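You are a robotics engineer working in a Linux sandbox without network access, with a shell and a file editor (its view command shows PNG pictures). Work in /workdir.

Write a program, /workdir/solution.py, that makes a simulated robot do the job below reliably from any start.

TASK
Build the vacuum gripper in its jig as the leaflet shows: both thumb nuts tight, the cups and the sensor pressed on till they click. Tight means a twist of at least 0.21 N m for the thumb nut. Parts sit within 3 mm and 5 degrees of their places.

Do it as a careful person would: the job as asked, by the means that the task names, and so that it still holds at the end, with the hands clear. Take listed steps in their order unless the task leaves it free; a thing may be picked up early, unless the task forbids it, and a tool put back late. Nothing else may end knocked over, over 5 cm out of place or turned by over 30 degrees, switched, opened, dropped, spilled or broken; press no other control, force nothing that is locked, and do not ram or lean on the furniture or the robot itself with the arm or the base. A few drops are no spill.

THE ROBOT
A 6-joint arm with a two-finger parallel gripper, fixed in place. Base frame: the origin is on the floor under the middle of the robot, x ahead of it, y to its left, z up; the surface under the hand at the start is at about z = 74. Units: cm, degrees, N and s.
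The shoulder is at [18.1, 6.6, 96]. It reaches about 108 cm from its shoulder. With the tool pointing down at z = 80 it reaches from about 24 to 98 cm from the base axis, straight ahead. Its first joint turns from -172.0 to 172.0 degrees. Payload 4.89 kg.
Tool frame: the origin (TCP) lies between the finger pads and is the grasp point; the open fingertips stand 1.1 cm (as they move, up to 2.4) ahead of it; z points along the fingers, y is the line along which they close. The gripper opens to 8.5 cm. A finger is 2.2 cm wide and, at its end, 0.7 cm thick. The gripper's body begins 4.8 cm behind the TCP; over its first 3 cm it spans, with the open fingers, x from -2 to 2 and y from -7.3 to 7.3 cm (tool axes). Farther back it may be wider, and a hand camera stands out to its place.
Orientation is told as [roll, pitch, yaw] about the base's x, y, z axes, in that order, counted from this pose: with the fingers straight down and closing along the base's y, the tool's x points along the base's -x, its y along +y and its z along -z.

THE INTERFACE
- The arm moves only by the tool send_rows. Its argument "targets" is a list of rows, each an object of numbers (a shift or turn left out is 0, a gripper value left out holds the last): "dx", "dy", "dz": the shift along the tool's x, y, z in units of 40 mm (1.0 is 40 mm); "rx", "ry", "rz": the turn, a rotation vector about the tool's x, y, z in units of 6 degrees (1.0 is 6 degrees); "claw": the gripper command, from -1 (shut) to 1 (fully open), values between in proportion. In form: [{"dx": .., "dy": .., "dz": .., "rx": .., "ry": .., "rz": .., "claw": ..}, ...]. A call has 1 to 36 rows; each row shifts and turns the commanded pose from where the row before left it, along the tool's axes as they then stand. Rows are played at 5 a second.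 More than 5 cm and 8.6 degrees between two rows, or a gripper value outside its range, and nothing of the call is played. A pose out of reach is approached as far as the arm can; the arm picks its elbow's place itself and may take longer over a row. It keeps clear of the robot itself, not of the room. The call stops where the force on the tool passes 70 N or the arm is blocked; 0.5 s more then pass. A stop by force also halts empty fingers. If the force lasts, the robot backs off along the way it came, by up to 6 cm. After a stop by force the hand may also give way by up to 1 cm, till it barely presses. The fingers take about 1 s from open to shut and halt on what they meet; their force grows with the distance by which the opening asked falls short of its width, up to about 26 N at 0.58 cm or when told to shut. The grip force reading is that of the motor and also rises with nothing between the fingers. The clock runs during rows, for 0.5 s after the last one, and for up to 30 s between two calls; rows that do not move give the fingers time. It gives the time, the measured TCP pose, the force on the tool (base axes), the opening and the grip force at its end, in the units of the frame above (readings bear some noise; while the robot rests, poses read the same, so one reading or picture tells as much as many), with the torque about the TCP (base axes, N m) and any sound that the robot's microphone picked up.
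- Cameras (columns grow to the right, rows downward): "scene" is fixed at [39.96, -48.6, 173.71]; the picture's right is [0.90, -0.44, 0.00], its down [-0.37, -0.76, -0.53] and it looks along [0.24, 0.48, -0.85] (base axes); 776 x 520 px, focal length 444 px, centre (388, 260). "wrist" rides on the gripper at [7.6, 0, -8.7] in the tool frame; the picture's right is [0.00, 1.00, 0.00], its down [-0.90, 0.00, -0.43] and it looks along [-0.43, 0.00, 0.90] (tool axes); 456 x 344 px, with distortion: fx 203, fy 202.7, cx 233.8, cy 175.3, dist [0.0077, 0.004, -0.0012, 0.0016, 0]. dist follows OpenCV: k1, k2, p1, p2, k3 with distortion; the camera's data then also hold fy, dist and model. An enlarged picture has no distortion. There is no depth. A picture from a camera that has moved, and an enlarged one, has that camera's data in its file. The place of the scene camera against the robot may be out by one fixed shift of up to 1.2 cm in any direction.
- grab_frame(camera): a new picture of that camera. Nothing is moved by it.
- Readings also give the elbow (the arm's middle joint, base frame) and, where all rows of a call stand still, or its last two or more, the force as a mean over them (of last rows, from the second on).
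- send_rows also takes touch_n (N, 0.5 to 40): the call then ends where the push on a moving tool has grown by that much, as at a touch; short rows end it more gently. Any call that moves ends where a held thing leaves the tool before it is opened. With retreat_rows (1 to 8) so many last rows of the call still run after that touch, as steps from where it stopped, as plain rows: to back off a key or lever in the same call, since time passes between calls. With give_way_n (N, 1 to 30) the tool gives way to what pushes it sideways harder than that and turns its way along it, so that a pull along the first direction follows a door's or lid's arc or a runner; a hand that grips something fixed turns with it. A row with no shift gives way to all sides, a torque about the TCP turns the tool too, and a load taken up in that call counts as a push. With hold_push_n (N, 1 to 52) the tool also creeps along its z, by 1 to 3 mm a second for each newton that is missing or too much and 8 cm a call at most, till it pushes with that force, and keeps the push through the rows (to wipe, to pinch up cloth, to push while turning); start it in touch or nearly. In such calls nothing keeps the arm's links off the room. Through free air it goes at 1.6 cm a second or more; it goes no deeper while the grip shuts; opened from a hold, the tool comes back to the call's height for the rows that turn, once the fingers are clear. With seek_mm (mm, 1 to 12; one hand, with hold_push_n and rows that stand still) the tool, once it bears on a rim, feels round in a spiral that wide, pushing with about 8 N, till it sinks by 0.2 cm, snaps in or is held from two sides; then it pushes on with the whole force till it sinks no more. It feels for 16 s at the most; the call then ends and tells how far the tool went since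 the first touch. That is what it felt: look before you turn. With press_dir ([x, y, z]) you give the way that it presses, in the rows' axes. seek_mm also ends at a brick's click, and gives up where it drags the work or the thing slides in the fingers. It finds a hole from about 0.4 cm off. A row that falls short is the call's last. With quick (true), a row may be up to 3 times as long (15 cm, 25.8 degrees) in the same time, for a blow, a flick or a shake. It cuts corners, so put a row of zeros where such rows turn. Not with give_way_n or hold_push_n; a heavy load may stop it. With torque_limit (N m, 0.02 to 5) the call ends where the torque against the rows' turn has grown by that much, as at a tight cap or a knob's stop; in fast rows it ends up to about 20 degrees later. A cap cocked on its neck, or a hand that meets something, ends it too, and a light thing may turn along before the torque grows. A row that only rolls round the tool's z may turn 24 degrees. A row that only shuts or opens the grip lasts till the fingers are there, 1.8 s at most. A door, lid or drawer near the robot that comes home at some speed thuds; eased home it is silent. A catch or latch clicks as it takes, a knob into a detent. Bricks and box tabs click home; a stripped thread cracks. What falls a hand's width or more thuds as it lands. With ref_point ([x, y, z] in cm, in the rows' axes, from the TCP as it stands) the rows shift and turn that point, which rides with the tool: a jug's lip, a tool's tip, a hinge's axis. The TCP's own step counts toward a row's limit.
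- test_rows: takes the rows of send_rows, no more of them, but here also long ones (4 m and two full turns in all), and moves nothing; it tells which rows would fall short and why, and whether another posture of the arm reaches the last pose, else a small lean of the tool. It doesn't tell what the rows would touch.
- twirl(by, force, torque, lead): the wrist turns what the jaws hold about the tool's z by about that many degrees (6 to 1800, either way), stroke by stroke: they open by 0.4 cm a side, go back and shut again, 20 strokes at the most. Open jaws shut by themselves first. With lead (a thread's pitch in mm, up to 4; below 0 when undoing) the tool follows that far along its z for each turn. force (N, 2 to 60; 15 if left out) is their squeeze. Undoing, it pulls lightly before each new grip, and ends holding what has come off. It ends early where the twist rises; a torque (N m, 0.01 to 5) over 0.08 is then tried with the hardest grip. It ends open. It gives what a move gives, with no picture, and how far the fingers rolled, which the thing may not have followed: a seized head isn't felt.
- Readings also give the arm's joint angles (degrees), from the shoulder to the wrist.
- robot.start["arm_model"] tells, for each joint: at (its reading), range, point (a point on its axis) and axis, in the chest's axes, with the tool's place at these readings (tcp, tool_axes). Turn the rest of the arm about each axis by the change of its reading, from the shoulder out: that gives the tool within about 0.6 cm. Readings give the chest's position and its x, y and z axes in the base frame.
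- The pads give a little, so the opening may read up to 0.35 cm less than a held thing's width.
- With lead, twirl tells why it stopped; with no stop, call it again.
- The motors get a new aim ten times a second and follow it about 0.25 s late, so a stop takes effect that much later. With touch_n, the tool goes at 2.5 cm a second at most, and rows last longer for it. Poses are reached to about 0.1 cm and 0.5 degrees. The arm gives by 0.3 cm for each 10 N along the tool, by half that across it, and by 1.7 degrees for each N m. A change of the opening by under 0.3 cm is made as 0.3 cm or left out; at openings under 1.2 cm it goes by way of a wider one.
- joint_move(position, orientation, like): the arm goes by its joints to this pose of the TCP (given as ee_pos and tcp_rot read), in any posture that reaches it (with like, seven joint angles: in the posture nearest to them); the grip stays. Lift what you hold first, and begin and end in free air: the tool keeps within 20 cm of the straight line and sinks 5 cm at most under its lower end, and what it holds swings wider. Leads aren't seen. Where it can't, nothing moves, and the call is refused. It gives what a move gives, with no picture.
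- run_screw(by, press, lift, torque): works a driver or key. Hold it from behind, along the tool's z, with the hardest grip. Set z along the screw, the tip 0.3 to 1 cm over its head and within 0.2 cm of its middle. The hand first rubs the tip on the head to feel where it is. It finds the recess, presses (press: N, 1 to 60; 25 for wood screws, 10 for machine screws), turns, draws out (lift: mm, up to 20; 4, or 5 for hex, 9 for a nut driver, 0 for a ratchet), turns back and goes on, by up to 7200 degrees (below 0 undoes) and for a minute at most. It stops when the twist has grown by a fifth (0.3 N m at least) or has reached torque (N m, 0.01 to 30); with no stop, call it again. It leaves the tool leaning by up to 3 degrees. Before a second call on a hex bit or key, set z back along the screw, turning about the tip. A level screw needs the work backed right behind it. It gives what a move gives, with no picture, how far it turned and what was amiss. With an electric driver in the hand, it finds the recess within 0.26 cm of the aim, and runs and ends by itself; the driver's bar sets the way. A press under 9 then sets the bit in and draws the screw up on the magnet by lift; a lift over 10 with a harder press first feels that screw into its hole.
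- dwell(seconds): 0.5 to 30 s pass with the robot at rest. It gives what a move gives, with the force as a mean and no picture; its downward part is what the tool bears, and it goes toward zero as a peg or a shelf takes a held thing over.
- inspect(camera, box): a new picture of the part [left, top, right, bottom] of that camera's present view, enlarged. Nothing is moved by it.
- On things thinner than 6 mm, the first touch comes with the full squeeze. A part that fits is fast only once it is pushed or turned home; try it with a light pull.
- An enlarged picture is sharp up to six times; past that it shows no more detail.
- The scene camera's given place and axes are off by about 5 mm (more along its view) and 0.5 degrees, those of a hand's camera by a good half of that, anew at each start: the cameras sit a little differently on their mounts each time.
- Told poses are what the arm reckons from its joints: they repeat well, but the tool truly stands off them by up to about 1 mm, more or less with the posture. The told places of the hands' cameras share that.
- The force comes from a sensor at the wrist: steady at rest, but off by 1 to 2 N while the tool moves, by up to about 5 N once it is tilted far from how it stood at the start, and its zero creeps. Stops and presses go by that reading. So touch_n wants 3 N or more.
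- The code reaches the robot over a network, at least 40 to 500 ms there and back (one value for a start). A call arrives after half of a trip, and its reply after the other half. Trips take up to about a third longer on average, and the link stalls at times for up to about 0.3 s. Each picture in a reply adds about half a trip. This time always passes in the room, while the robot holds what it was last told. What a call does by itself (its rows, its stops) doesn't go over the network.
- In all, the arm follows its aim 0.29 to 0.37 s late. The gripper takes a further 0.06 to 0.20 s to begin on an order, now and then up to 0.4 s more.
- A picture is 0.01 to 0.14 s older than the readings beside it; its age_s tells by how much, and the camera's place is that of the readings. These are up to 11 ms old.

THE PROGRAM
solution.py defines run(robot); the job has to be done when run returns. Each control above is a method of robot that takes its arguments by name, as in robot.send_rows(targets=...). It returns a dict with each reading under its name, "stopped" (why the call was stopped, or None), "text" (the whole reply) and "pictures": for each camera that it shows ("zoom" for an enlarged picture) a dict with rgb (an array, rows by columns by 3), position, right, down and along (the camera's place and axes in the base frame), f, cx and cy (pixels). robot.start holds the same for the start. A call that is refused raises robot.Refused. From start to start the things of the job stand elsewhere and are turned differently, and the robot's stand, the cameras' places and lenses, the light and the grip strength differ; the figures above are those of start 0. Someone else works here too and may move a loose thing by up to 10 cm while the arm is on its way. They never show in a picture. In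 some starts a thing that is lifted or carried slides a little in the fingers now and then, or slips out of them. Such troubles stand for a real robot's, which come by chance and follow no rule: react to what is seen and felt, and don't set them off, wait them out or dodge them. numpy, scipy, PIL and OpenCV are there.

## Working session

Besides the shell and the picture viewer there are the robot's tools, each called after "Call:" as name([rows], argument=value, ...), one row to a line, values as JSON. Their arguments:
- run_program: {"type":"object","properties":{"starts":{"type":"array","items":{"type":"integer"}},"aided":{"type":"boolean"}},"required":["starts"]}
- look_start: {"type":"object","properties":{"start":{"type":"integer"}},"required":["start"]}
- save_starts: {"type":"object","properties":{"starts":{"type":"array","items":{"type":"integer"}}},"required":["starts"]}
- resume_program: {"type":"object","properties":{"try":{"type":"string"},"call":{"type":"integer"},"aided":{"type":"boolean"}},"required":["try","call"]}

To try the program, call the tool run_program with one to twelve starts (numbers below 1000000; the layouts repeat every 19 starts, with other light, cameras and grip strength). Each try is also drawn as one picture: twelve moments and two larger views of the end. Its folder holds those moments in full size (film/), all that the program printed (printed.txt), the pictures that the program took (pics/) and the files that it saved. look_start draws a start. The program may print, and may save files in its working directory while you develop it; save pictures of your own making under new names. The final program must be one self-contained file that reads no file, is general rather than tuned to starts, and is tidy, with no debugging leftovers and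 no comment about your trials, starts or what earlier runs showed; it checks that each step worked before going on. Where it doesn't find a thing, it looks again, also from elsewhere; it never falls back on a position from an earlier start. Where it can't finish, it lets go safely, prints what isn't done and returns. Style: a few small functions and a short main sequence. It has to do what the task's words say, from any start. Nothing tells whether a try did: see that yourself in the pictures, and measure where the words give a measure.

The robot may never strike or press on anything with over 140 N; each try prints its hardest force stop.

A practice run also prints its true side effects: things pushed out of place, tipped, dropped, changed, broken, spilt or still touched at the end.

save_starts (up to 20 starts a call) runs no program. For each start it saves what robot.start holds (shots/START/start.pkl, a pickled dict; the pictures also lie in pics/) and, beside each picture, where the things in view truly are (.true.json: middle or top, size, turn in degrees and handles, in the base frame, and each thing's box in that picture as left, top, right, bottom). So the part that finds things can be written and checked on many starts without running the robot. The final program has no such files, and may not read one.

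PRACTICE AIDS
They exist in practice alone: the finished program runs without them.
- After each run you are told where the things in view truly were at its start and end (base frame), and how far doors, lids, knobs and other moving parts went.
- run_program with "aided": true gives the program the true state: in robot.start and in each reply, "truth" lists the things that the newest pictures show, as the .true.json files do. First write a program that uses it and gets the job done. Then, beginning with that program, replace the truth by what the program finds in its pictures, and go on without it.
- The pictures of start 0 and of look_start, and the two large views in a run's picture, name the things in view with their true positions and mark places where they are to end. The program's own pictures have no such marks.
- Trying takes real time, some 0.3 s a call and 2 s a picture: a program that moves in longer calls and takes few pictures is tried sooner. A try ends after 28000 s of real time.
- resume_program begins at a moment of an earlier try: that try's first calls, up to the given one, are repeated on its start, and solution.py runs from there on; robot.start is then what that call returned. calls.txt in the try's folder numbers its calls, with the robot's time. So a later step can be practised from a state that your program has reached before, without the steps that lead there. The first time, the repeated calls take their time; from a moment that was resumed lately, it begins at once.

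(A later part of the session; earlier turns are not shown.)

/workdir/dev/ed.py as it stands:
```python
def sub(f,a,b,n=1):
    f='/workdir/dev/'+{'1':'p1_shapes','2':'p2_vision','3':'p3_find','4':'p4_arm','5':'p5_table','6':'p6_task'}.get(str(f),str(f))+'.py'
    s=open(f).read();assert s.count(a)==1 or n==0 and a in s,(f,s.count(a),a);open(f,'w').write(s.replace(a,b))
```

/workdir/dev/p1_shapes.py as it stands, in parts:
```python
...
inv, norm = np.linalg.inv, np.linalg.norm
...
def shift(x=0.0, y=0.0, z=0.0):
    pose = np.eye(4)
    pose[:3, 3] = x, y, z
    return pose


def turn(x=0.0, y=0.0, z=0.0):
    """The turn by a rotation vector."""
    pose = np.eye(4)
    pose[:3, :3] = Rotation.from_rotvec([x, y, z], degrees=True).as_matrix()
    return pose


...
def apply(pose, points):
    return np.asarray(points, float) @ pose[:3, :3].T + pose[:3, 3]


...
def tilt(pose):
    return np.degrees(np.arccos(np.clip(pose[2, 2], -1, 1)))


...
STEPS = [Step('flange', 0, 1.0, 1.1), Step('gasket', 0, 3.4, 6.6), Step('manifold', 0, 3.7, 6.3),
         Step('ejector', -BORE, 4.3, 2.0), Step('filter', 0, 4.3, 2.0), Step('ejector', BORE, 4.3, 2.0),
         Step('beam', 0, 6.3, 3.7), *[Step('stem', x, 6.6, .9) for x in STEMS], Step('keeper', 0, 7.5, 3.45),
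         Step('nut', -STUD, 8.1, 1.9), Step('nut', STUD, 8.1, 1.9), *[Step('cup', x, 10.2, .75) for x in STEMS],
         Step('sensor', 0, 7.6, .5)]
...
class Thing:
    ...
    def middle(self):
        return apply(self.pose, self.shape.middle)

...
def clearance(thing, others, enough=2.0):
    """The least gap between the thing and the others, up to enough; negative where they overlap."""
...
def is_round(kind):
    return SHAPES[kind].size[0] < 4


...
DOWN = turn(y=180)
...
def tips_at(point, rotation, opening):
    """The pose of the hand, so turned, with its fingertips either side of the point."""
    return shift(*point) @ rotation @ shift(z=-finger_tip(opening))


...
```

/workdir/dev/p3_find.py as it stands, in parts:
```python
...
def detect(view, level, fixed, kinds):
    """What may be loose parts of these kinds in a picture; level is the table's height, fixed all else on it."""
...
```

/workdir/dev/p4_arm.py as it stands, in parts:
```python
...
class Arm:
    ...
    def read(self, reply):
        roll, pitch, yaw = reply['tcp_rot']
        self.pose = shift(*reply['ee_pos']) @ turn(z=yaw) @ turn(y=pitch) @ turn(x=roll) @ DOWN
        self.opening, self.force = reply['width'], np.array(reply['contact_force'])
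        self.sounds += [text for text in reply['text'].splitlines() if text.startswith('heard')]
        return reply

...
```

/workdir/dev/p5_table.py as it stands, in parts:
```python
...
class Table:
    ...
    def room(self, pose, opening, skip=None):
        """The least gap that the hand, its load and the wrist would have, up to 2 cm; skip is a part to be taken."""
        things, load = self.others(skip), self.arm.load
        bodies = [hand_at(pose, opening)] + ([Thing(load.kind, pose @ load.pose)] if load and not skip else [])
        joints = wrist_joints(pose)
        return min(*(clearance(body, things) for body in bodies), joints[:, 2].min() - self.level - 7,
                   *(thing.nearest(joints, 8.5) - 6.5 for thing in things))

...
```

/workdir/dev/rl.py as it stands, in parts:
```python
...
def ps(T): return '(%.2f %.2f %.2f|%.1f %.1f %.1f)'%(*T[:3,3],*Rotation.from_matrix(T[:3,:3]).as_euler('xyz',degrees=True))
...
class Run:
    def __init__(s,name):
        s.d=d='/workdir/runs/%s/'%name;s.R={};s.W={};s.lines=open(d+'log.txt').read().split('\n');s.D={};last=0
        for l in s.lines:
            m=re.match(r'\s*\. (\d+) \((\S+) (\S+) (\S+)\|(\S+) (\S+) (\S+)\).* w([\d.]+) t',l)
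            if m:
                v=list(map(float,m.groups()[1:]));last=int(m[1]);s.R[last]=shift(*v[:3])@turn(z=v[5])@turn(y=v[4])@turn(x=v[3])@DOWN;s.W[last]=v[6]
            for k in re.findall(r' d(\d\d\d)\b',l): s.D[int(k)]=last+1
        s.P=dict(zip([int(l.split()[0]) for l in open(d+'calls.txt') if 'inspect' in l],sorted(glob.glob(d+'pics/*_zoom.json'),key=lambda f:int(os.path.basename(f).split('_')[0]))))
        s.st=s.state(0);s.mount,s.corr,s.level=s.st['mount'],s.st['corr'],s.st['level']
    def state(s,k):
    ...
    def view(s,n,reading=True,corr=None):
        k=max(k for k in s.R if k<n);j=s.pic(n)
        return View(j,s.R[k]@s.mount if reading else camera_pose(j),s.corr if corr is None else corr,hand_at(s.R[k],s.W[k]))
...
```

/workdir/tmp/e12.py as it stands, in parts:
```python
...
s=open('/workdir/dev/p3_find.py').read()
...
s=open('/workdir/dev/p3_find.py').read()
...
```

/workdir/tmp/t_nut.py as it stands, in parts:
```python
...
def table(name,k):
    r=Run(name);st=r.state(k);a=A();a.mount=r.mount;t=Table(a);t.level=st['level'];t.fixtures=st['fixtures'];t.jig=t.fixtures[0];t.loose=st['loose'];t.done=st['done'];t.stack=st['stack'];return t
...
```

```bash
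cd /workdir && cat dev/p1_shapes.py
```

```text
"""Builds the vacuum gripper in its jig.

Lengths are in cm and angles in degrees. A pose is a 4x4 matrix in the base frame. A part's own frame
has its origin under the middle of its foot, x along its length and z up.
"""
import contextlib
import copy
import functools
import itertools
from collections import namedtuple

import cv2
import numpy as np
from scipy.spatial.transform import Rotation

inv, norm = np.linalg.inv, np.linalg.norm


# ---------------------------------------------------------------- poses and shapes

def shift(x=0.0, y=0.0, z=0.0):
    pose = np.eye(4)
    pose[:3, 3] = x, y, z
    return pose


def turn(x=0.0, y=0.0, z=0.0):
    """The turn by a rotation vector."""
    pose = np.eye(4)
    pose[:3, :3] = Rotation.from_rotvec([x, y, z], degrees=True).as_matrix()
    return pose


def rotvec(pose):
    return Rotation.from_matrix(pose[:3, :3]).as_rotvec(degrees=True)


def apply(pose, points):
    return np.asarray(points, float) @ pose[:3, :3].T + pose[:3, 3]


def heading(pose):
    return np.degrees(np.arctan2(pose[1, 0], pose[0, 0]))


def tilt(pose):
    return np.degrees(np.arccos(np.clip(pose[2, 2], -1, 1)))


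def righting(pose):
    """The least turn that stands the pose upright."""
    axis = np.cross(pose[:3, 2], [0, 0, 1])
    return turn(*axis / max(norm(axis), 1e-9) * tilt(pose))


def wrap(angle, period=360):
    return (angle + period / 2) % period - period / 2


def box(x, y, z0, z1, length, width, edges='tbv'):
    """A solid; edges names those that show in a picture: t(op), b(ottom), v(ertical)."""
    return (x, y, z0, z1, length / 2, width / 2, 0), edges


def rod(x, z0, z1, radius, edges='tbv', y=0):
    return (x, y, z0, z1, 0, 0, radius), edges


def ring(x, z, radius, y=0):
    """A circle that shows but has no bulk, such as the rim of a hole."""
    return rod(x, z, z, radius, 't', y)


def pair(make, *places):
    return [make(side * x) for x in places for side in (-1, 1)]


def rim(solid, spacing):
    """Points all round a solid's ground plan, the first one again at the end."""
    x, y, _, _, hx, hy, r = solid
    if r:
        angles = np.linspace(0, 2 * np.pi, 4 * int(np.clip(1.6 * r / spacing, 4, 12)) + 1)
        return np.c_[x + r * np.cos(angles), y + r * np.sin(angles)]
    corners = np.array([[-hx, -hy], [hx, -hy], [hx, hy], [-hx, hy], [-hx, -hy]]) + [x, y]
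    return np.vstack([line(a, b, spacing)[:-1] for a, b in zip(corners, corners[1:])] + [corners[0]])


def line(a, b, spacing):
    return np.linspace(a, b, int(norm(np.subtract(a, b)) / spacing) + 2)


def at_levels(plan, levels):
    return np.vstack([np.c_[plan, np.full(len(plan), z)] for z in levels])


class Shape:
    """Upright boxes and rods."""

    def __init__(self, pieces):
        self.pieces = pieces
        self.solids = np.array([solid for solid, _ in pieces if solid[3] > solid[2]], float)
        self.hulls = [at_levels(rim(s, .4 if s[6] else 99), s[2:4]) for s in self.solids]
        self.wires = np.vstack([at_levels(rim(s, .7), s[2:4]) for s in self.solids] +
                               [at_levels(rim(s, 99), line(s[2], s[3], .7)) for s in self.solids])
        low, high = self.wires.min(0), self.wires.max(0)
        self.corners = np.array(list(itertools.product(*zip(low, high))))
        self.middle, self.size = (low + high) / 2, high - low

    def distance(self, points):
        """How far each point is outside the shape; negative inside."""
        s, p = self.solids, points[..., None, :]
        qx, qy = abs(p[..., 0] - s[:, 0]) - s[:, 4], abs(p[..., 1] - s[:, 1]) - s[:, 5]
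        flat = np.hypot(qx.clip(0), qy.clip(0)) + np.maximum(qx, qy).clip(max=0) - s[:, 6]
        return np.maximum(flat, np.maximum(s[:, 2] - p[..., 2], p[..., 2] - s[:, 3])).min(-1)

    def edges(self, eye, spacing):
        """Points on the edges and on the outline as seen from the eye, and their tangents."""
        lines = []
        for solid, which in self.pieces:
            x, y, z0, z1, _, _, r = solid
            lines += [at_levels(rim(solid, spacing), [z]) for z, letter in ((z1, 't'), (z0, 'b')) if letter in which]
            posts = rim(solid, 99)[:4]
            if r:
                aside = np.arccos(min(1, r / np.hypot(eye[0] - x, eye[1] - y)))
                angles = np.arctan2(eye[1] - y, eye[0] - x) + np.array([-aside, aside])
                posts = np.c_[x + r * np.cos(angles), y + r * np.sin(angles)]
            lines += [line((*post, z0), (*post, z1), spacing) for post in posts if 'v' in which]
        starts, ends = np.vstack([points[:-1] for points in lines]), np.vstack([points[1:] for points in lines])
        return (starts + ends) / 2, (ends - starts) / norm(ends - starts, axis=1)[:, None]


STUD, BORE, STEMS = 3.4, 1.7, (-12, -8.2, 8.2, 12)
CARTRIDGE = [rod(0, .1, 2.96, .6, 'bv'), ring(0, 3.1, .5), rod(0, 0, 3.1, .48, '')]
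SENSOR_CAP = rod(0, 2.43, 3.05, .85, 'tv')
NEST = [box(0, 0, .84, 1.97, 13.15, 7.97), ring(0, 1.97, 2.25),
        *pair(lambda x: box(x, 0, .84, 6.25, 1.55, 2.75), 10.08),
        *pair(lambda x: box(x, 0, 1.97, 2.57, 1.35, 4.07, 't'), 5.655), *pair(lambda x: ring(x, 2.68, .464), 5.73),
        *[piece for x in (-3.615, 3.615) for side in (-1, 1) for piece in
          (box(x, side * 3.21, 1.97, 2.57, 2.02, 1.255, 't'), ring(x, 2.68, .464, side * 3.286))]]
SHAPES = {name: Shape(pieces) for name, pieces in dict(
    jig=[box(0, 0, 0, .84, 28.8, 10.9, 't'), *NEST],
    nest=NEST,
    racks=[box(-27.5, -3.4, 0, 1.2, 16, 3), box(-27.5, -3.4, 0, .7, 18.6, 1.5),
           box(-27.5, 3.7, 0, 1.2, 16.8, 3.4), box(-27.5, 3.7, 0, .7, 19.4, 1.5)],
    rests=[box(-20.5, -11, 0, .4, 10, 1.2), *pair(lambda x: box(x - 20.5, -11, 0, 1, .8, 4.5), 5),
           box(36.5, 4, 0, .4, 5.6, 1.2), *pair(lambda x: box(x + 36.5, 4, 0, 1, .8, 6.2), 2.8)],
    leaflet=[box(14.85, 0, -.3, 0, 29.7, 42, 't')],
    flange=[rod(0, 0, 1, 2.2, ''), box(0, 0, 1, 2.38, 9.6, 4.8),
            *pair(lambda x: rod(x, 2.38, 8.85, .4, 'bv'), STUD), *pair(lambda x: ring(x, 9, .3), STUD)],
    studs=pair(lambda x: rod(x, 2.38, 9, .4), STUD),
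    gasket=[box(0, 0, 0, .3, 9.58, 4.78, 'tb'), box(0, 0, .3, .3, 4.43, 1.4, 't'),
            *pair(lambda x: ring(x, .3, .472), STUD)],
    manifold=[box(0, 0, 0, 2.6, 9.57, 4.76), *pair(lambda x: box(x, 0, .7, 1.9, 1.1, 1.2, ''), 5.35),
              ring(0, 2.6, .65), *pair(lambda x: ring(x, 2.6, .65), BORE), *pair(lambda x: ring(x, 2.6, .478), STUD)],
    ejector=CARTRIDGE,
    filter=CARTRIDGE,
    beam=[box(0, 0, 0, 1.2, 27, 3.6), ring(0, 1.2, .65), *pair(lambda x: ring(x, 1.2, .65), BORE),
          *pair(lambda x: ring(x, 1.2, .425), STUD), *[ring(x, 1.2, .82) for x in STEMS]],
    stem=[rod(0, .03, .86, .795), rod(0, .86, 3.2, .6, 'bv'), rod(0, 3.2, 3.6, .5, 't'),
          rod(0, 3.6, 4.2, .4, 'v'), ring(0, 4.35, .3)],
    keeper=[box(0, 0, 0, .6, 27, 2.8), ring(0, .6, .475), *pair(lambda x: ring(x, .6, .425), STUD),
            *[ring(x, .6, .64) for x in STEMS]],
    nut=[rod(0, 0, .4, .8, 'bv'), ring(0, 0, .43), rod(0, .45, 1.43, 1.38), ring(0, 1.5, .43)],
    cup=[rod(0, 0, 1, .9, 'bv'), rod(0, 1.3, 1.5, 1.3, 'b'), rod(0, 1, 2.4, 1.05, ''), rod(0, 2.35, 2.4, 1.4, 't')],
    sensor=[rod(0, 0, .55, .45, ''), rod(0, .55, 2.43, .9), SENSOR_CAP],
    sensor_cap=[SENSOR_CAP],
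).items()}

# The leaflet's steps. x: the place along the jig; z: the height of the part's foot over the table when it is home;
# entry: how far above home the part first meets the others.
Step = namedtuple('Step', 'kind x z entry')
STEPS = [Step('flange', 0, 1.0, 1.1), Step('gasket', 0, 3.4, 6.6), Step('manifold', 0, 3.7, 6.3),
         Step('ejector', -BORE, 4.3, 2.0), Step('filter', 0, 4.3, 2.0), Step('ejector', BORE, 4.3, 2.0),
         Step('beam', 0, 6.3, 3.7), *[Step('stem', x, 6.6, .9) for x in STEMS], Step('keeper', 0, 7.5, 3.45),
         Step('nut', -STUD, 8.1, 1.9), Step('nut', STUD, 8.1, 1.9), *[Step('cup', x, 10.2, .75) for x in STEMS],
         Step('sensor', 0, 7.6, .5)]


@functools.lru_cache
def stack_shape(count):
    """The parts of the first so many steps, put together."""
    return Shape([((x + step.x, y, z0 + step.z, z1 + step.z, *rest), edges) for step in STEPS[:count]
                  for (x, y, z0, z1, *rest), edges in SHAPES[step.kind].pieces])


class Thing:
    def __init__(self, kind, pose, shape=None):
        self.kind, self.pose, self.shape, self.merit = kind, pose, shape or SHAPES[kind], 0

    @property
    def wires(self):
        return apply(self.pose, self.shape.wires)

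    @property
    def middle(self):
        return apply(self.pose, self.shape.middle)

    @property
    def corners(self):
        return apply(self.pose, self.shape.corners)

    def distance(self, points):
        return self.shape.distance(apply(inv(self.pose), points))

    def nearest(self, points, enough):
        """The least distance of the points, up to enough."""
        corners = self.corners
        near = ((points > corners.min(0) - enough) & (points < corners.max(0) + enough)).all(-1)
        return self.distance(points[near]).min(initial=enough)


def clearance(thing, others, enough=2.0):
    """The least gap between the thing and the others, up to enough; negative where they overlap."""
    wires, least = thing.wires, enough
    low, high = wires.min(0) - enough, wires.max(0) + enough
    for other in others:
        corners = other.corners
        if (corners.max(0) > low).all() and (corners.min(0) < high).all():
            least = min(least, other.nearest(wires, enough), thing.nearest(other.wires, enough))
    return least


def is_round(kind):
    return SHAPES[kind].size[0] < 4


def is_long(kind):
    return SHAPES[kind].size[0] > 20


def resting(kind, rotation, spot):
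    """The thing so turned, with its middle over the spot and its lowest point level with it."""
    thing = Thing(kind, rotation)
    thing.pose = shift(*(spot - np.r_[thing.middle[:2], thing.wires[:, 2].min()])) @ rotation
    return thing


# ---------------------------------------------------------------- the hand

DOWN = turn(y=180)
WIDE = 8.5


def finger_tip(opening):
    """How far the fingertips stand ahead of the TCP: they swing forward as they shut."""
    return min(np.sqrt(5.72 ** 2 - (opening / 2 - .47) ** 2) - 3.22, 2.42)


def tips_at(point, rotation, opening):
    """The pose of the hand, so turned, with its fingertips either side of the point."""
    return shift(*point) @ rotation @ shift(z=-finger_tip(opening))


@functools.lru_cache
def hand_shape(opening):
    tip, half = finger_tip(opening), opening / 2
    pieces = [box(0, 0, -10.5, -4.8, 4, 8.6), rod(0, -30, -10.3, 4.2), box(-4.2, 0, -12.3, -8.4, 2.6, 4),
              box(7, 0, -12.5, -8.4, 5.6, 2.8)]
    for side in (-1, 1):
        pieces += [box(0, side * (half + .37), tip - 3.8, tip, 2.2, .74),
                   box(0, side * (half + .7), tip - 3.8, tip - .6, 1.4, 1.4),
                   box(0, side * (half + 1.5), tip - 6, tip - 3.8, 3, 3),
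                   box(0, side * (half / 2 + 2.9), -9.5, tip - 5.5, 3.6, 4.9)]
    return Shape(pieces)


def hand_at(pose, opening):
    return Thing('hand', pose, hand_shape(round(opening, 1)))
```

```bash
cd /workdir && sed -i 's/s.st=s.state(0);/s.st=s.state(int(sorted(glob.glob(d+"state*.pkl"))[0][-6:-4]));/' dev/rl.py && cat tmp/t_nut.py | head -20; head -5 runs/030_start107/calls.txt; ls runs/030_start107/pics | head -4; cat > tmp/t_d30.py <<'E'
exec(open('dev/rl.py').read())
r=Run('030_start107');st=r.st
fixed=st['fixtures']+[Thing(s.kind,st['stack']@shift(s.x,0,s.z)) for s in STEPS[:10]]
_id=identify
def identify(view,mask,kind,pixels,level,fixed):
    p=_id(view,mask,kind,pixels,level,fixed);print('   id',kind,len(pixels),ps(p.pose),'%.2f'%p.merit);return p
print(r.D,sorted(r.P)[:10])
for d in (6,16,18,20,30,32,34):
    n=r.D[d];v=r.view(n);print(d,n,[(p.kind,ps(p.pose),round(p.merit,2)) for p in detect(v,r.level,fixed,{'stem'})])
E
python3 tmp/t_d30.py
```

```text
exec(open('dev/rl.py').read())
class A: load=None;opening=4
def table(name,k):
    r=Run(name);st=r.state(k);a=A();a.mount=r.mount;t=Table(a);t.level=st['level'];t.fixtures=st['fixtures'];t.jig=t.fixtures[0];t.loose=st['loose'];t.done=st['done'];t.stack=st['stack'];return t
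if __name__=='__main__':
  t=table('021_start75',13);nut=[p for p in t.loose if p.kind=='nut'][0]
  for xy in ((101.7,32.95),(103,32.7)):
    nut.pose=shift(*xy,t.level)
    print(xy)
    for pitch in (-28,-35,-45,-52,-60):
      s=''
      for yaw in range(-45,31,5):
        rot=turn(z=yaw)@turn(y=pitch)@DOWN;point=apply(nut.pose,[0,0,.3]);point=point+rot[:3,0]*.7*np.sign(rot[2,0])
        pose=shift(*point)@rot@shift(z=-finger_tip(2.8));lift=max(0,t.level+.1-hand_at(pose,2.8).wires[:,2].min());pose=shift(z=lift)@pose
        s+=' %3d:%4.1f/%4.1f'%(yaw,min(t.room(pose@shift(z=-b),4.1,nut) for b in (0,3.2)),norm(wrist_joints(pose)[-1]-SHOULDER)) if yaw%10==0 else ''
      print(pitch,'%.2f'%lift,s)
1 1.2 s send_rows
2 3.9 s send_rows
3 4.0 s inspect
4 7.9 s send_rows
5 8.0 s inspect
309_zoom.json
309_zoom.png
311_wrist.json
311_wrist.png
{1: 4, 2: 6, 3: 6, 4: 8, 5: 8, 6: 10, 7: 12, 8: 12, 9: 12, 10: 12, 11: 20, 12: 22, 13: 22, 14: 24, 15: 24, 16: 26, 17: 28, 18: 30, 19: 32, 20: 34, 21: 36, 22: 36, 23: 36, 24: 36, 25: 44, 26: 46, 27: 46, 28: 48, 29: 48, 30: 50, 31: 52, 32: 54, 33: 56, 34: 58, 35: 60, 36: 62, 37: 64, 38: 66, 39: 68, 40: 70, 41: 72, 42: 74, 43: 76, 44: 78, 45: 80, 46: 82, 47: 84, 48: 86, 49: 88, 50: 90, 51: 92, 52: 94, 53: 96, 54: 98, 55: 100, 56: 102, 57: 104, 58: 106, 59: 108} [3, 5, 7, 9, 11, 13, 15, 17, 19, 21]Traceback (most recent call last):
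  File "/workdir/tmp/t_d30.py", line 9, in <module>
    n=r.D[d];v=r.view(n);print(d,n,[(p.kind,ps(p.pose),round(p.merit,2)) for p in detect(v,r.level,fixed,{'stem'})])
               ~~~~~~^^^
  File "<string>", line 27, in view
  File "<string>", line 25, in pic
KeyError: 10
```

```bash
cd /workdir && ls runs/030_start107/pics/*json | wc -l; ls runs/030_start107/pics/ | grep json | head -5;  sed -n '268,280p' runs/030_start107/calls.txt; cat dev/dbg.py | head -60
```

```text
49
309_zoom.json
311_wrist.json
315_zoom.json
317_zoom.json
319_zoom.json
268 449.3 s send_rows
269 450.6 s send_rows
270 451.8 s send_rows
271 452.9 s send_rows
272 453.0 s inspect
273 454.1 s dwell
274 454.2 s grab_frame
275 455.3 s send_rows
276 456.2 s send_rows
277 459.3 s send_rows
278 459.4 s inspect
279 464.3 s send_rows
280 464.4 s inspect


# ======== DEV ONLY
import time,os,pickle,traceback,warnings;warnings.simplefilter('ignore')
np.set_printoptions(precision=2,suppress=True,linewidth=200)
LOG=open('log.txt','w');NP=[0];DEPTH=[0];T0=time.time();ARM=[None]
def log(*a): print(' '*DEPTH[0]+' '.join(map(str,a)),file=LOG,flush=True)
def ps(T): return '(%.2f %.2f %.2f|%.1f %.1f %.1f)'%(*T[:3,3],*Rotation.from_matrix(T[:3,:3]).as_euler('xyz',degrees=True))
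def sh(x):
    if isinstance(x,Thing): return '%s%s m%.2f'%(x.kind,ps(x.pose),x.merit)
    if isinstance(x,Grasp): return 'G%s o%.1f %s s%.2f'%(ps(x.pose@DOWN),x.opening,x.final,x.score)
    if isinstance(x,Step): return '%s@%s'%(x.kind,x.x)
    if isinstance(x,np.ndarray): return ps(x) if x.shape==(4,4) else str(x) if x.size<7 else ''
    if isinstance(x,(list,tuple)): return ' '.join(sh(y) for y in x)
    if isinstance(x,float): return '%.2f'%x
    return str(x) if isinstance(x,(str,int,bool,np.bool_,type(None))) else ''
def draw(view,things,tag):
    im=cv2.resize(((view.image[:,:,::-1].clip(0,255)/255.)**.8*255).astype(np.uint8),None,fx=1.5,fy=1.5,interpolation=cv2.INTER_CUBIC)
    for k,(t,o) in enumerate(things):
        U=view.outline(t,o)[1]
        for u in U: cv2.circle(im,tuple(np.round(((u+.5)*1.5-.5)*8).astype(int).tolist()),8,[(0,0,255),(255,0,255),(0,255,255)][k%3],-1,cv2.LINE_AA,3)
        if len(things)>1 and len(U): cv2.putText(im,'%s %.2f'%(t.kind,t.merit),tuple((U.min(0)*1.5).astype(int).tolist()),0,.45,(0,255,255))
    NP[0]+=1;cv2.imwrite('d%03d_%s.jpg'%(NP[0],tag),im);return 'd%03d'%NP[0]
def trace(owner,name,quiet=False):
    f=getattr(owner,name) if owner else globals()[name]
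    def g(*a,**k):
        if not quiet: log('>',name,sh(a),'t%.0f r%.0f'%(ARM[0].time,time.time()-T0))
        DEPTH[0]+=1
        try: r=f(*a,**k)
        except Exception as e:
            DEPTH[0]-=1
            if not getattr(e,'seen',0): log('!!',name,repr(e));e.seen=1
            raise
        DEPTH[0]-=1
        if r is not None: log('<',name,sh(r))
        return r
    setattr(owner,name,g) if owner else globals().__setitem__(name,g)
SKIP=('time','ee_pos','tcp_rot','contact_force','wrist_torque','width','gripper_force','joint angles','elbow','chest position','chest axes','mean force')
_read=Arm.read;NC=[-1]
def read(self,o):
    ARM[0]=self;self.time=o['time'];r=_read(self,o);NC[0]+=1
    ex=[l.replace('the force on the tool changed by as much as was asked','TOUCH').split('; the commanded')[0] for l in o['text'].split('\n') if l and l.split(':')[0] not in SKIP and not l.startswith('joints allow')]
    log('.',NC[0],ps(self.pose@DOWN),'F%s w%.2f t%.1f'%(self.force,self.opening,o['time']),ex or '');return r
Arm.read=read
_pic=Arm.picture
def picture(self,*a): NC[0]+=1;return _pic(self,*a)
Arm.picture=picture
def wrapfit(name):
    f=globals()[name]
    def g(views,thing,*a,**k):
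        old=thing.pose;r=f(views,thing,*a,**k)
        import sys
        who=sys._getframe(1).f_code.co_name
        if who not in('identify','<lambda>','find_jig','fit_again'):
            a=a[name=='fit_again':];others=a[1] if len(a)>1 else ();axes=a[3] if len(a)>3 else np.eye(4)
            d=inv(axes)[:3,:3]@(thing.middle-apply(old,thing.shape.middle));q=inv(axes)[:3,:3]@rotvec(thing.pose@inv(old))
            log('fit',who,thing.kind,'%.2f'%r,'d',d,q.round(1),ps(thing.pose),draw(views[-1],[(thing,others)],who+'_'+thing.kind))
        return r
    globals()[name]=g
wrapfit('fit');wrapfit('fit_again')
```

```bash
cd /workdir && sed -i 's/n=r.D\[d\];v=r.view(n);/n=r.D[d];r.P[n]=r.d+"pics\/%d_zoom.json"%(311+n);v=r.view(n);/; /^print(r.D/d' tmp/t_d30.py && python3 tmp/t_d30.py; cat dev/p2_vision.py
```

```text
# ---------------------------------------------------------------- measuring in pictures

def camera_pose(picture):
    pose = shift(*picture['position'])
    pose[:3, :3] = Rotation.from_matrix(np.c_[picture['right'], picture['down'], picture['along']]).as_matrix()
    return pose


class Camera:
    def __init__(self, pose, f, centre, size):
        self.pose, self.f, self.centre, self.size = pose, f, centre, np.array(size)

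    @property
    def eye(self):
        return self.pose[:3, 3]

    def project(self, points):
        q = apply(inv(self.pose), points)
        return q[..., :2] / q[..., 2:].clip(.1) * self.f + self.centre

    def on_level(self, pixels, z):
        """Where the pixels' lines of sight meet a level plane."""
        rays = ((pixels - self.centre) / self.f) @ self.pose[:3, :2].T + self.pose[:3, 2]
        return self.eye + rays * (z - self.eye[2]) / rays[..., 2:].clip(max=-.1)

    def inside(self, pixels, margin=3):
        return ((pixels > margin) & (pixels < self.size - margin - 1)).all(-1)

    def scale(self, thing):
        """Pixels to the cm at the thing."""
        return self.f / norm(thing.middle - self.eye)

    def silhouette(self, things, grow=0):
        mask = np.zeros(self.size[::-1], np.uint8)
        for thing in things:
            for hull in thing.shape.hulls:
                hull = apply(thing.pose, hull)
                hull = hull[(hull - self.eye) @ self.pose[:3, 2] > .5]
                if len(hull):
                    pixels = cv2.convexHull(np.round(self.project(hull) * 8).astype(np.int32))
                    cv2.fillConvexPoly(mask, pixels, 1, shift=3)
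        return cv2.dilate(mask, np.ones((2 * grow + 1,) * 2)) > 0


class View(Camera):
    """An undistorted picture, and the hand that shows in it; told is the camera's pose before its correction."""

    def __init__(self, picture, told, correction, hand):
        self.told, self.hand = told, hand
        self.image = cv2.GaussianBlur(picture['rgb'].astype(np.float32), (0, 0), .8)
        centre = np.array([picture['cx'], picture['cy']]) - .5
        super().__init__(self.told @ correction, picture['f'], centre, self.image.shape[1::-1])

    def colours(self, pixels):
        pixels = pixels.astype(np.float32)
        return cv2.remap(self.image, pixels[..., 0], pixels[..., 1], cv2.INTER_CUBIC, borderMode=cv2.BORDER_REPLICATE)

    def hidden(self, points, things, margin):
        """Which points have one of the things between them and the camera."""
        rays = self.eye - points
        steps = points[:, None] + rays[:, None] * np.geomspace(.004, .75, 48)[:, None]
        hidden = np.zeros(steps.shape[:2], bool)
        for thing in things:
            corners = thing.corners
            near = ((steps > corners.min(0) - .2) & (steps < corners.max(0) + .2)).all(-1)
            hidden[near] |= thing.distance(steps[near]) < margin
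        return hidden.any(1)

    def outline(self, thing, others):
        """The thing's visible edge points, their pixels and their normals in the picture."""
        spacing = np.clip(8 / self.scale(thing), .1, .4)
        points, tangents = thing.shape.edges(apply(inv(thing.pose), self.eye), spacing)
        points, ahead = apply(thing.pose, points), apply(thing.pose, points + .01 * tangents)
        keep = self.inside(self.project(points))
        keep[keep] = ~self.hidden(points[keep], [thing], -.012)
        keep[keep] = ~self.hidden(points[keep], [self.hand], .08) & ~self.hidden(points[keep], others, -.012)
        pixels = self.project(points[keep])
        along = self.project(ahead[keep]) - pixels
        return points[keep], pixels, np.c_[-along[:, 1], along[:, 0]] / norm(along, axis=1)[:, None].clip(1e-9)

    def contrast(self, pixels, normals, reach):
        """The colour gradient across each edge point, in half pixels from -reach to reach."""
        steps = np.arange(-reach - .5, reach + .6, .5)
        across = pixels[:, None] + normals[:, None] * steps[:, None]
        profile = sum(self.colours(across + side * normals[:, None, ::-1] * [-1, 1]) for side in (-1, 0, 1)) / 3
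        return norm(profile[:, 2:] - profile[:, :-2], axis=2)

    def offsets(self, pixels, normals, reach):
        """How many pixels the nearest strong edge is off along each normal, and a weight for it."""
        g = self.contrast(pixels, normals, reach + .5)
        steps = np.arange(-reach, reach + .1, .5)
        before, at, after = g[:, :-2], g[:, 1:-1], g[:, 2:]
        score = np.sqrt(at) * (at > before) * (at >= after) * np.exp(-(steps / reach) ** 2)
        best = np.arange(len(g)), score.argmax(1)
        before, at, after = before[best], at[best], after[best]
        fine = .25 * np.clip((before - after) / (before - 2 * at + after - 1e-6), -1, 1)
        return steps[best[1]] + fine, np.clip((at - 1.5) / 6, 0, 1) * (score[best] > 0)


def edge_equations(view, thing, others, reach):
    """Weighted equations for a small motion (shift, turn about its middle) of the thing, and for one of the camera."""
    points, pixels, normals = view.outline(thing, others)
    if not len(points):
        return np.zeros((0, 6)), np.zeros((0, 6)), np.zeros(0), np.zeros(0)
    q = apply(inv(view.pose), points)
    scale = view.f / q[:, 2].mean()
    reach = max(2, round(reach * scale))
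    offsets, weights = view.offsets(pixels, normals, reach)
    slope = np.c_[normals, -(normals * q[:, :2]).sum(1) / q[:, 2]] * view.f / q[:, 2:]
    world = slope @ view.pose[:3, :3].T
    own = np.c_[world, np.radians(np.cross(points - thing.middle, world))]
    return own / scale, -np.c_[slope, np.radians(np.cross(q, slope))] / scale, offsets / scale, weights


def all_equations(views, thing, others, reach):
    return map(np.concatenate, zip(*[edge_equations(view, thing, others, reach) for view in views]))


def solve(rows, offsets, weights, tolerance, moved, spread):
    """A robust least-squares step; spread tells how far each unknown is expected to move in all."""
    step = np.zeros(rows.shape[1])
    for _ in range(6):
        w = weights / (1 + ((offsets - rows @ step) / tolerance) ** 2) / (4 * tolerance) ** 2
        step = np.linalg.solve(rows.T @ (rows * w[:, None]) + np.diag(spread ** -2.0),
                               rows.T @ (w * offsets) - moved / spread ** 2)
    return step


def nudge(thing, step):
    middle = thing.middle
    thing.pose = shift(*(middle + step[:3])) @ turn(*step[3:]) @ shift(*-middle) @ thing.pose


def fit(views, thing, spread, others=(), reach=.3, axes=np.eye(4)):
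    """Moves the thing till its edges lie on those of the pictures; returns the share of them that do.

    spread is the expected error of its shift and turn about the given axes."""
    basis, moved = np.kron(np.eye(2), axes[:3, :3]), np.zeros(6)
    for span in np.geomspace(reach, .04, 6):
        rows, _, offsets, weights = all_equations(views, thing, others, span)
        step = solve(rows @ basis, offsets, weights, span / 4, moved, np.array(spread, float))
        nudge(thing, basis @ step)
        moved += step
    return support(views, thing, others)


def fit_again(views, thing, moves, spread, others=(), reach=.3, axes=np.eye(4)):
    """Fits the thing; unless it fits well, does so also after each of the moves and keeps a clearly better fit."""
    guesses = [copy.copy(thing) for _ in moves]
    first = best = fit(views, thing, spread, others, reach, axes)
    for guess, move in zip(guesses if first < .88 else (), moves):
        nudge(guess, np.kron(np.eye(2), axes[:3, :3]) @ move)
        share = fit(views, guess, spread, others, reach, axes)
        if share > max(best, first + .08):
            thing.pose, best = guess.pose, share
    return best


def shifts(direction, distances):
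    return [np.r_[np.multiply(direction, distance), 0, 0, 0] for distance in distances]


def support(views, thing, others=()):
    _, _, offsets, weights = all_equations(views, thing, others, .12)
    limit = max(.04, 1.2 / min(view.scale(thing) for view in views))
    return float((weights * (abs(offsets) < limit)).sum() / max(len(offsets), 20))Traceback (most recent call last):
  File "/workdir/tmp/t_d30.py", line 8, in <module>
    n=r.D[d];r.P[n]=r.d+"pics/%d_zoom.json"%(311+n);v=r.view(n);print(d,n,[(p.kind,ps(p.pose),round(p.merit,2)) for p in detect(v,r.level,fixed,{'stem'})])
                                                      ~~~~~~^^^
  File "<string>", line 27, in view
  File "<string>", line 25, in pic
FileNotFoundError: [Errno 2] No such file or directory: '/workdir/runs/030_start107/pics/321_zoom.json'
```

```bash
cd /workdir && cat > tmp/t_d30.py <<'E'
exec(open('dev/rl.py').read())
r=Run('030_start107');st=r.st
files=sorted(glob.glob(r.d+'pics/*_zoom.json'))[1:];calls=sorted(set(r.D.values()));print(len(files),len(calls));r.P=dict(zip(calls,files))
fixed=st['fixtures']+[Thing(s.kind,st['stack']@shift(s.x,0,s.z)) for s in STEPS[:10]]
_id=identify
def identify(view,mask,kind,pixels,level,fixed):
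    p=_id(view,mask,kind,pixels,level,fixed);print('   id',kind,len(pixels),ps(p.pose),'%.2f'%p.merit);return p
if __name__=='__main__':
  for d in (6,16,18,20,30,32,34):
    n=r.D[d];v=r.view(n);print(d,n,[(p.kind,ps(p.pose),round(p.merit,2)) for p in detect(v,r.level,fixed,{'stem'})])
E
python3 tmp/t_d30.py
```

```text
47 47
   id stem 3822 (77.72 7.05 76.71|-180.0 85.0 116.6) 1.11
6 10 [('stem', '(77.72 7.05 76.71|-180.0 85.0 116.6)', np.float64(1.36))]
   id stem 3815 (77.80 4.81 77.34|180.0 85.0 107.0) 1.01
   id stem 1133 (0.00 0.00 0.00|0.0 0.0 0.0) 0.00
16 26 []
   id stem 3879 (77.81 4.76 77.34|180.0 85.0 106.9) 0.95
   id stem 1284 (0.00 0.00 0.00|0.0 0.0 0.0) 0.00
18 30 []
   id stem 3864 (77.73 4.81 77.35|180.0 85.0 110.0) 1.07
   id stem 1216 (0.00 0.00 0.00|0.0 0.0 0.0) 0.00
20 34 [('stem', '(77.73 4.81 77.35|180.0 85.0 110.0)', np.float64(1.32))]
   id stem 3793 (79.16 7.23 76.71|180.0 85.0 95.5) 0.90
30 50 []
   id stem 4396 (78.81 7.20 77.11|-180.0 85.0 100.0) 0.98
32 54 []
   id stem 4429 (79.21 7.21 76.71|180.0 85.0 95.2) 0.96
34 58 []
```

```bash
cd /workdir && cat > tmp/t_g30.py <<'E'
exec(open('tmp/t_nut.py').read().split("if __name__")[0])
t=table('029_start107',10);t.loose=[]
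def P(x,y,z,a,b,c):
    T=shift(x,y,z);T[:3,:3]=Rotation.from_euler('xyz',[a,b,c],degrees=True).as_matrix();return T
POSES=[P(78.06,7.08,75.54,11.1,77.6,-57.3),P(78.03,4.68,76.17,13.4,72.9,-60.7),P(79.45,7.05,75.55,0,75,-89)]
if __name__=='__main__':
  rng=np.random.default_rng(0)
  for pose in POSES[int(sys.argv[1]):][:1]:
    part=Thing('stem',pose);ax=pose[:3,2];print('axis',ax,'middle',part.middle,'in jig',apply(inv(t.jig.pose),part.middle),clearance(part,t.fixed))
    ends=apply(pose,[[0,0,0],[0,0,4.3]]);res=[]
    for i in range(40000):
        yaw,pitch,roll=rng.uniform(-120,120),rng.uniform(-55,55),rng.uniform(-50,50)
        R=turn(z=yaw)@turn(x=roll)@turn(y=pitch)@DOWN
        if tilt(R@DOWN)>60: continue
        skew=np.degrees(np.arcsin(min(abs(R[:3,1]@ax),1)))
        if 46<skew<70: continue
        along=rng.uniform(-1.8,1.2) if skew<46 else 0
        point=part.middle+ax*along+apply(R,[rng.uniform(-.7,.7),0,rng.uniform(.15,.6)])
        if skew>=70:
            e=(ends-point)@R[:3,:3]
            if abs(e[:,0]).max()>.9 or e[:,2].max()>0: continue
            width=4.3
        else: width=1.2
        x,y,z=((part.wires-point)@R[:3,:3]).T;m=(abs(x)<1.3)&(z<.2)
        span=max(width,2*abs(y[m]).max());op=span+.6
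        pose_=tips_at(point,R,width)
        g=t.room(pose_,op,part)
        if g<0.05: continue
        g=min(g,t.room(pose_,width,part),t.room(pose_@shift(z=-3.2),op,part))
        if g>.05: res.append((g,yaw,pitch,roll,skew,along,span,*((point-part.middle-ax*along)@R[:3,:3])))
    res=np.array(sorted(res,key=lambda r:-r[0]));print(len(res))
    for sel in (res[:,4]<25,(res[:,4]>=25)&(res[:,4]<46),res[:,4]>60): print(sel.sum());print(res[sel][:6])
E
(python3 tmp/t_g30.py 0 > tmp/o0.txt 2>&1 &  python3 tmp/t_g30.py 1 > tmp/o1.txt 2>&1; wait; python3 tmp/t_g30.py 2 > tmp/o2.txt 2>&1); cat tmp/o[012].txt
```

```text
axis [ 0.36 -0.91  0.21] middle [78.81  5.15 75.99] in jig [8.13 3.16 2.05] -0.006427948823766738
6
2
[[  0.06 -47.64 -45.51   6.23  19.01  -1.61   1.8   -0.66   0.     0.16]
 [  0.06 -58.14 -49.56  -0.33  10.35  -1.66   1.72  -0.23   0.     0.2 ]]
4
[[  0.1  -23.46 -44.71   6.08  41.87  -1.61   4.45  -0.51  -0.     0.31]
 [  0.09 -23.9  -50.41  -0.06  43.51  -0.93   3.74  -0.35  -0.     0.37]
 [  0.08 -30.38 -50.18  -5.96  38.62  -1.72   2.71  -0.55  -0.     0.2 ]
 [  0.07 -29.71 -31.57  -1.67  38.34  -1.18   3.75  -0.06  -0.     0.27]]
0
[]
axis [ 0.25 -0.92  0.29] middle [78.56  2.73 76.77] in jig [5.7  3.4  2.84] -0.023401095044378484
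102
42
[[  0.23 -45.98 -46.09  11.16  23.35  -1.61   2.27  -0.14   0.     0.21]
 [  0.17 101.25  -2.22 -32.08  12.08  -0.12   2.22  -0.69  -0.     0.16]
 [  0.15 -46.91 -22.8   24.88  16.55  -0.15   2.62   0.65   0.     0.19]
 [  0.15 -53.97 -28.32  20.53  12.55  -1.5    1.81   0.49   0.     0.17]
 [  0.15 -53.01 -29.63  18.88  14.03  -1.63   1.76   0.44  -0.     0.18]
 [  0.14 -44.47 -23.82  20.77  20.46  -1.03   2.23  -0.16   0.     0.18]]
52
[[   0.25  -35.13  -50.8   -22.14   42.31   -1.19    2.38   -0.53   -0.      0.22]
 [   0.23  -40.94  -53.56   -0.98   32.5    -1.48    2.39   -0.44    0.      0.17]
 [   0.22  -37.72  -52.49   -6.75   37.3    -1.06    2.84    0.19   -0.      0.34]
 [   0.22   79.63    1.69  -31.92   30.23   -1.39    2.94    0.53   -0.      0.15]
 [   0.2   -38.33  -51.36  -19.18   39.1    -0.92    2.72   -0.4     0.      0.34]
 [   0.19 -112.13    4.25   33.46   40.07   -1.26    3.19    0.31    0.      0.15]]
8
[[  0.19  -1.6   -9.93 -18.52  73.78   0.     4.44   0.27  -0.     0.19]
 [  0.14  -1.99  -9.96 -10.96  72.29   0.     4.45   0.24  -0.     0.37]
 [  0.14   0.21  -4.13 -24.79  73.71   0.     4.44   0.37  -0.     0.57]
 [  0.09   4.95   1.75 -13.38  79.49   0.     4.39   0.49  -0.     0.19]
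 [  0.08  -2.73 -35.02  -7.89  70.35   0.     4.46   0.04   0.     0.19]
 [  0.06  -5.25 -34.02 -14.44  70.09   0.     4.46   0.05   0.     0.44]]
axis [ 0.02 -0.97  0.26] middle [79.49  5.01 76.1 ] in jig [7.98 2.49 2.16] 0.013552836999071505
0
Traceback (most recent call last):
  File "/workdir/tmp/t_g30.py", line 32, in <module>
    for sel in (res[:,4]<25,(res[:,4]>=25)&(res[:,4]<46),res[:,4]>60): print(sel.sum());print(res[sel][:6])
                ~~~^^^^^
IndexError: too many indices for array: array is 1-dimensional, but 2 were indexed
```

```bash
cd /workdir && sed -n '478,492p;516,530p' runs/029_start107/log.txt | cut -c1-200; for d in runs/02[0-9]_*; do grep -H -B1 "slipped" $d/log.txt | grep -E "^\S+-\s*\. " | sed 's/runs\///; s/\/log.txt-//' | cut -c1-190; done
```

```text
  fit measure stem 0.95 d [0.01 0.01 0.  ] [-0. -0. -0.] (64.95 2.59 73.91|-0.0 -0.0 -0.0) d114
  < plan_grasp G(64.95 2.59 77.83|-0.0 -0.0 0.0) o2.5 True s1.20
  . 219 (64.95 2.52 81.03|0.3 0.4 0.4) F[-0.1  0.7 -0.1] w2.43 t363.4 
  . 220 (64.99 2.60 77.83|-0.1 0.1 -0.1) F[-0.2  0.5  0. ] w2.43 t365.3 
  . 221 (64.99 2.61 77.83|-0.1 0.1 -0.1) F[0.  0.4 0.1] w1.20 t366.8 
  fit sight_load stem 0.93 d [-0.02  0.02 -0.01] [0.1 0.1 0. ] (64.97 2.62 73.91|-0.2 0.1 -0.0) d115
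  . 223 (64.95 2.62 79.86|-0.1 0.0 -0.1) F[ 0.2  0.3 -0.5] w1.20 t368.0 
 < take True
 > line_up  stem@8.2 t368 r690
  . 224 (71.03 5.10 79.81|0.1 0.1 90.0) F[-0.2  0.  -1. ] w1.20 t371.5 
  . 225 (82.06 5.22 87.31|0.3 -0.2 90.5) F[-0.3  0.5  0.1] w0.00 t373.7 ['stopped in row 8: the held thing left the tool']
 !! line_up Setback('the stem slipped')
 > recover  t374 r698
  . 226 (82.08 5.22 92.33|0.2 -0.2 90.5) F[ 0.7 -0.1  0. ] w0.00 t375.4 
  . 227 (82.02 5.25 93.26|0.3 -0.2 90.5) F[-0.2  0.6  0. ] w0.00 t376.2 
  fit measure stem 0.94 d [ 0.01 -0.01  0.  ] [-0. -0. -0.] (74.63 -23.90 73.91|-0.0 -0.0 -0.0) d122
  < plan_grasp G(74.63 -23.90 77.83|-0.0 -0.0 0.0) o2.5 True s0.77
  . 238 (74.63 -23.87 81.00|0.1 0.2 -0.0) F[-0.6  0.6  0.3] w2.53 t400.4 
  . 239 (74.66 -23.90 77.89|-0.2 -0.1 0.1) F[0.3 0.  0.8] w2.53 t402.4 
  . 240 (74.66 -23.90 77.90|-0.2 -0.1 0.1) F[0.3 0.3 0.4] w1.20 t403.6 
  fit sight_load stem 0.93 d [-0.03  0.01 -0.  ] [ 0.1 -0.  -0. ] (74.66 -23.90 73.91|-0.3 -0.0 0.0) d123
  . 242 (74.67 -23.92 79.85|-0.2 -0.1 0.0) F[ 0.2  0.2 -0.9] w1.20 t404.9 
 < take True
 > line_up  stem@8.2 t405 r741
  . 243 (71.10 -22.17 80.02|0.2 0.2 90.8) F[-0.4 -0.4  0.9] w0.80 t408.0 
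 !! line_up Setback('the stem slipped')
 > recover  t408 r746
  . 244 (71.10 -22.14 85.00|0.1 0.2 90.7) F[ 0.2  0.7 -0.9] w0.80 t409.7 
  . 245 (71.11 -22.16 89.94|0.2 0.2 90.7) F[ 0.1  1.2 -0.8] w0.80 t411.1 
  fit sight_load stem 0.94 d [0.02 0.01 2.13] [-0.1 -0.5 -0. ] (71.06 -22.19 83.82|0.2 -0.2 90.7) d124
020_start61  . 211 (69.13 3.84 87.48|0.1 0.1 90.9) F[0.2 0.4 0. ] w0.00 t335.3 ['stopped in row 6: the held thing left the tool']
020_start61  . 311 (82.65 49.44 78.71|0.1 0.0 -0.0) F[ 0.7  0.  -0.4] w0.00 t479.9 ['stopped in row 2: the held thing left the tool']
020_start65  . 274 (72.74 3.90 87.39|-0.1 0.3 -92.3) F[ 0.8  0.  -0.3] w0.00 t482.7 ['heard: thud', 'stopped in row 8: the held thing left the tool']
021_start69  . 99 (71.19 -4.66 84.02|-0.2 0.6 89.5) F[ 0.   0.1 -0.5] w0.00 t227.4 ['stopped in row 17: the held thing left the tool']
021_start71  . 272 (83.10 -2.01 82.13|0.1 -0.5 -89.9) F[-0.3 -1.3  0.5] w0.00 t443.8 ['stopped in row 6: the held thing left the tool']
021_start72  . 41 (62.77 26.17 85.46|-0.2 0.3 73.8) F[-0.2 -0.2  0.6] w0.61 t91.1 ['stopped in row 5: the held thing left the tool']
021_start72  . 202 (83.16 19.40 83.02|-0.0 0.2 -67.9) F[ 0.5 -0.6  0.2] w0.00 t346.2 ['stopped in row 6: the held thing left the tool']
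021_start72  . 220 (87.73 6.03 80.44|0.1 0.1 -87.2) F[ 0.5 -0.2  0.2] w0.00 t381.1 ['stopped in row 7: the held thing left the tool']
021_start72  . 532 (60.41 -16.04 79.67|-0.2 -0.1 38.6) F[ 0.4 -0.3  1.1] w0.00 t1174.5 ['stopped in row 8: the held thing left the tool']
021_start73  . 264 (61.17 1.34 83.98|0.2 0.2 45.9) F[-0.1 -0.4 -0.2] w0.00 t435.9 ['stopped in row 10: the held thing left the tool']
021_start77  . 241 (56.90 -1.65 79.76|0.1 0.0 36.6) F[ 0.1 -0.1  0.5] w0.00 t441.2 ['stopped in row 7: the held thing left the tool']
025_start78  . 226 (77.92 -9.80 80.01|-0.1 -0.1 90.7) F[ 0.9 -0.9  2.8] w0.80 t381.5 
025_start81  . 258 (65.93 20.04 83.86|-0.2 0.5 91.3) F[0.1 0.2 0.4] w0.00 t392.4 ['stopped in row 12: the held thing left the tool']
025_start94  . 162 (87.37 28.00 80.54|-0.0 0.7 -89.7) F[-0.1 -0.1  0. ] w0.00 t295.5 ['stopped in row 7: the held thing left the tool']
028_start100  . 112 (66.08 -7.13 80.30|0.3 -0.0 -89.7) F[0.2 0.1 0. ] w0.00 t219.8 ['stopped in row 7: the held thing left the tool']
028_start103  . 147 (54.74 -25.85 82.49|-0.4 0.2 40.1) F[ 0.5 -0.8 -0.2] w0.00 t293.3 ['stopped in row 8: the held thing left the tool']
028_start104  . 77 (87.55 32.13 83.12|-0.2 -0.2 -38.4) F[-0.1  0.1 -0.4] w0.43 t151.5 ['stopped in row 4: the held thing left the tool']
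028_start104  . 95 (87.49 34.06 79.06|-0.1 0.1 -37.5) F[-0.5  0.5  0.1] w2.40 t184.3 ['stopped in row 2: the held thing left the tool']
028_start95  . 217 (53.95 -4.73 83.97|0.1 0.2 32.8) F[-0.5  1.1  0.6] w0.00 t371.2 ['stopped in row 8: the held thing left the tool']
028_start95  . 278 (60.99 13.94 83.99|-0.3 -0.1 -90.2) F[-0.4 -0.1  0. ] w0.00 t463.3 ['stopped in row 13: the held thing left the tool']
028_start95  . 386 (80.25 30.19 82.91|0.3 -12.4 -35.0) F[-0.7  0.8  0.1] w0.00 t808.0 ['stopped in row 8: the held thing left the tool']
029_start107  . 225 (82.06 5.22 87.31|0.3 -0.2 90.5) F[-0.3  0.5  0.1] w0.00 t373.7 ['stopped in row 8: the held thing left the tool']
029_start107  . 243 (71.10 -22.17 80.02|0.2 0.2 90.8) F[-0.4 -0.4  0.9] w0.80 t408.0 
029_start108  . 441 (70.25 -15.71 79.77|-0.1 0.1 55.6) F[-1.   0.1  0.4] w0.00 t990.4 ['stopped in row 9: the held thing left the tool']
029_start110  . 101 (87.64 -4.59 80.38|0.1 -0.4 78.0) F[ 0.1 -0.1 -0.3] w0.00 t210.1 ['stopped in row 11: the held thing left the tool']
029_start110  . 236 (65.82 -11.69 81.90|-0.4 0.5 89.6) F[ 0.5 -0.2 -0.1] w0.00 t449.6 ['stopped in row 4: the held thing left the tool']
029_start110  . 359 (63.58 29.03 78.09|0.2 -11.9 0.2) F[-2.8 -0.8  6.4] w0.00 t832.9 ['stopped in row 5: TOUCH']
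029_start110  . 403 (66.02 -15.22 79.41|-0.2 -0.0 90.4) F[ 0.  -0.5  0.3] w2.24 t1077.0 
029_start110  . 468 (77.01 5.16 90.26|-0.2 -0.0 -89.7) F[ 0.1 -0.4  0.1] w2.24 t1197.8 
029_start111  . 452 (60.89 1.92 79.76|0.0 -0.3 90.0) F[-0.4 -0.2 -0.2] w0.00 t1057.7 ['stopped in row 8: the held thing left the tool']
029_start114  . 300 (60.95 1.52 82.75|-0.3 0.3 81.8) F[ 0.1 -0.2  0. ] w0.00 t535.1 ['stopped in row 14: the held thing left the tool']
029_start114  . 371 (90.03 30.43 82.95|-0.0 -12.1 -30.0) F[ 0.3 -0.6  0.1] w0.00 t837.8 ['stopped in row 5: the held thing left the tool']
029_start115  . 206 (76.86 -42.26 83.96|-0.2 0.0 12.2) F[-0.5 -0.5  0.5] w0.00 t329.0 ['stopped in row 5: the held thing left the tool']
029_start115  . 323 (83.02 8.64 80.79|-0.2 0.5 89.8) F[-0.6  0.1  0.7] w0.00 t497.3 ['stopped in row 4: the held thing left the tool']
029_start115  . 341 (80.43 28.36 82.81|-0.4 -0.2 65.0) F[-0.6  0.  -0.2] w0.00 t530.8 ['stopped in row 12: the held thing left the tool']
```

```bash
cd /workdir && cat dev/ed.py; python3 - <<'E'
import sys;sys.path.insert(0,'dev')
from ed import sub
sub(3,"""    if best.merit > .6 and not is_round(kind):
        best.merit""","""    if best.merit > .6 and (not is_round(kind) or tilt(best.pose) > 40 and best.middle[2] > level + 1.6):
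        best.merit""")
E
python3 tmp/t_d30.py
```

```text
def sub(f,a,b,n=1):
    f='/workdir/dev/'+{'1':'p1_shapes','2':'p2_vision','3':'p3_find','4':'p4_arm','5':'p5_table','6':'p6_task'}.get(str(f),str(f))+'.py'
    s=open(f).read();assert s.count(a)==1 or n==0 and a in s,(f,s.count(a),a);open(f,'w').write(s.replace(a,b))
47 47
   id stem 3822 (78.07 7.10 75.56|8.0 80.0 -60.5) 1.44
6 10 [('stem', '(78.07 7.10 75.56|8.0 80.0 -60.5)', np.float64(1.69))]
   id stem 3815 (78.07 4.69 75.98|3.3 76.5 -70.3) 1.45
   id stem 1133 (0.00 0.00 0.00|0.0 0.0 0.0) 0.00
16 26 [('stem', '(78.07 4.69 75.98|3.3 76.5 -70.3)', np.float64(1.7))]
   id stem 3879 (78.41 4.99 74.56|-0.2 86.3 -73.2) 1.32
   id stem 1284 (0.00 0.00 0.00|0.0 0.0 0.0) 0.00
18 30 [('stem', '(78.41 4.99 74.56|-0.2 86.3 -73.2)', np.float64(1.57))]
   id stem 3864 (78.06 4.72 75.96|6.4 76.9 -67.1) 1.46
   id stem 1216 (0.00 0.00 0.00|0.0 0.0 0.0) 0.00
20 34 [('stem', '(78.06 4.72 75.96|6.4 76.9 -67.1)', np.float64(1.71))]
   id stem 3793 (79.58 7.23 74.88|4.2 82.2 -82.9) 1.16
30 50 [('stem', '(79.58 7.23 74.88|4.2 82.2 -82.9)', np.float64(1.41))]
   id stem 4396 (79.55 7.23 75.00|0.4 84.7 -86.0) 1.28
32 54 [('stem', '(79.55 7.23 75.00|0.4 84.7 -86.0)', np.float64(1.53))]
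   id stem 4429 (79.42 7.24 75.45|2.3 85.7 -83.2) 1.17
34 58 [('stem', '(79.42 7.24 75.45|2.3 85.7 -83.2)', np.float64(1.42))]
```

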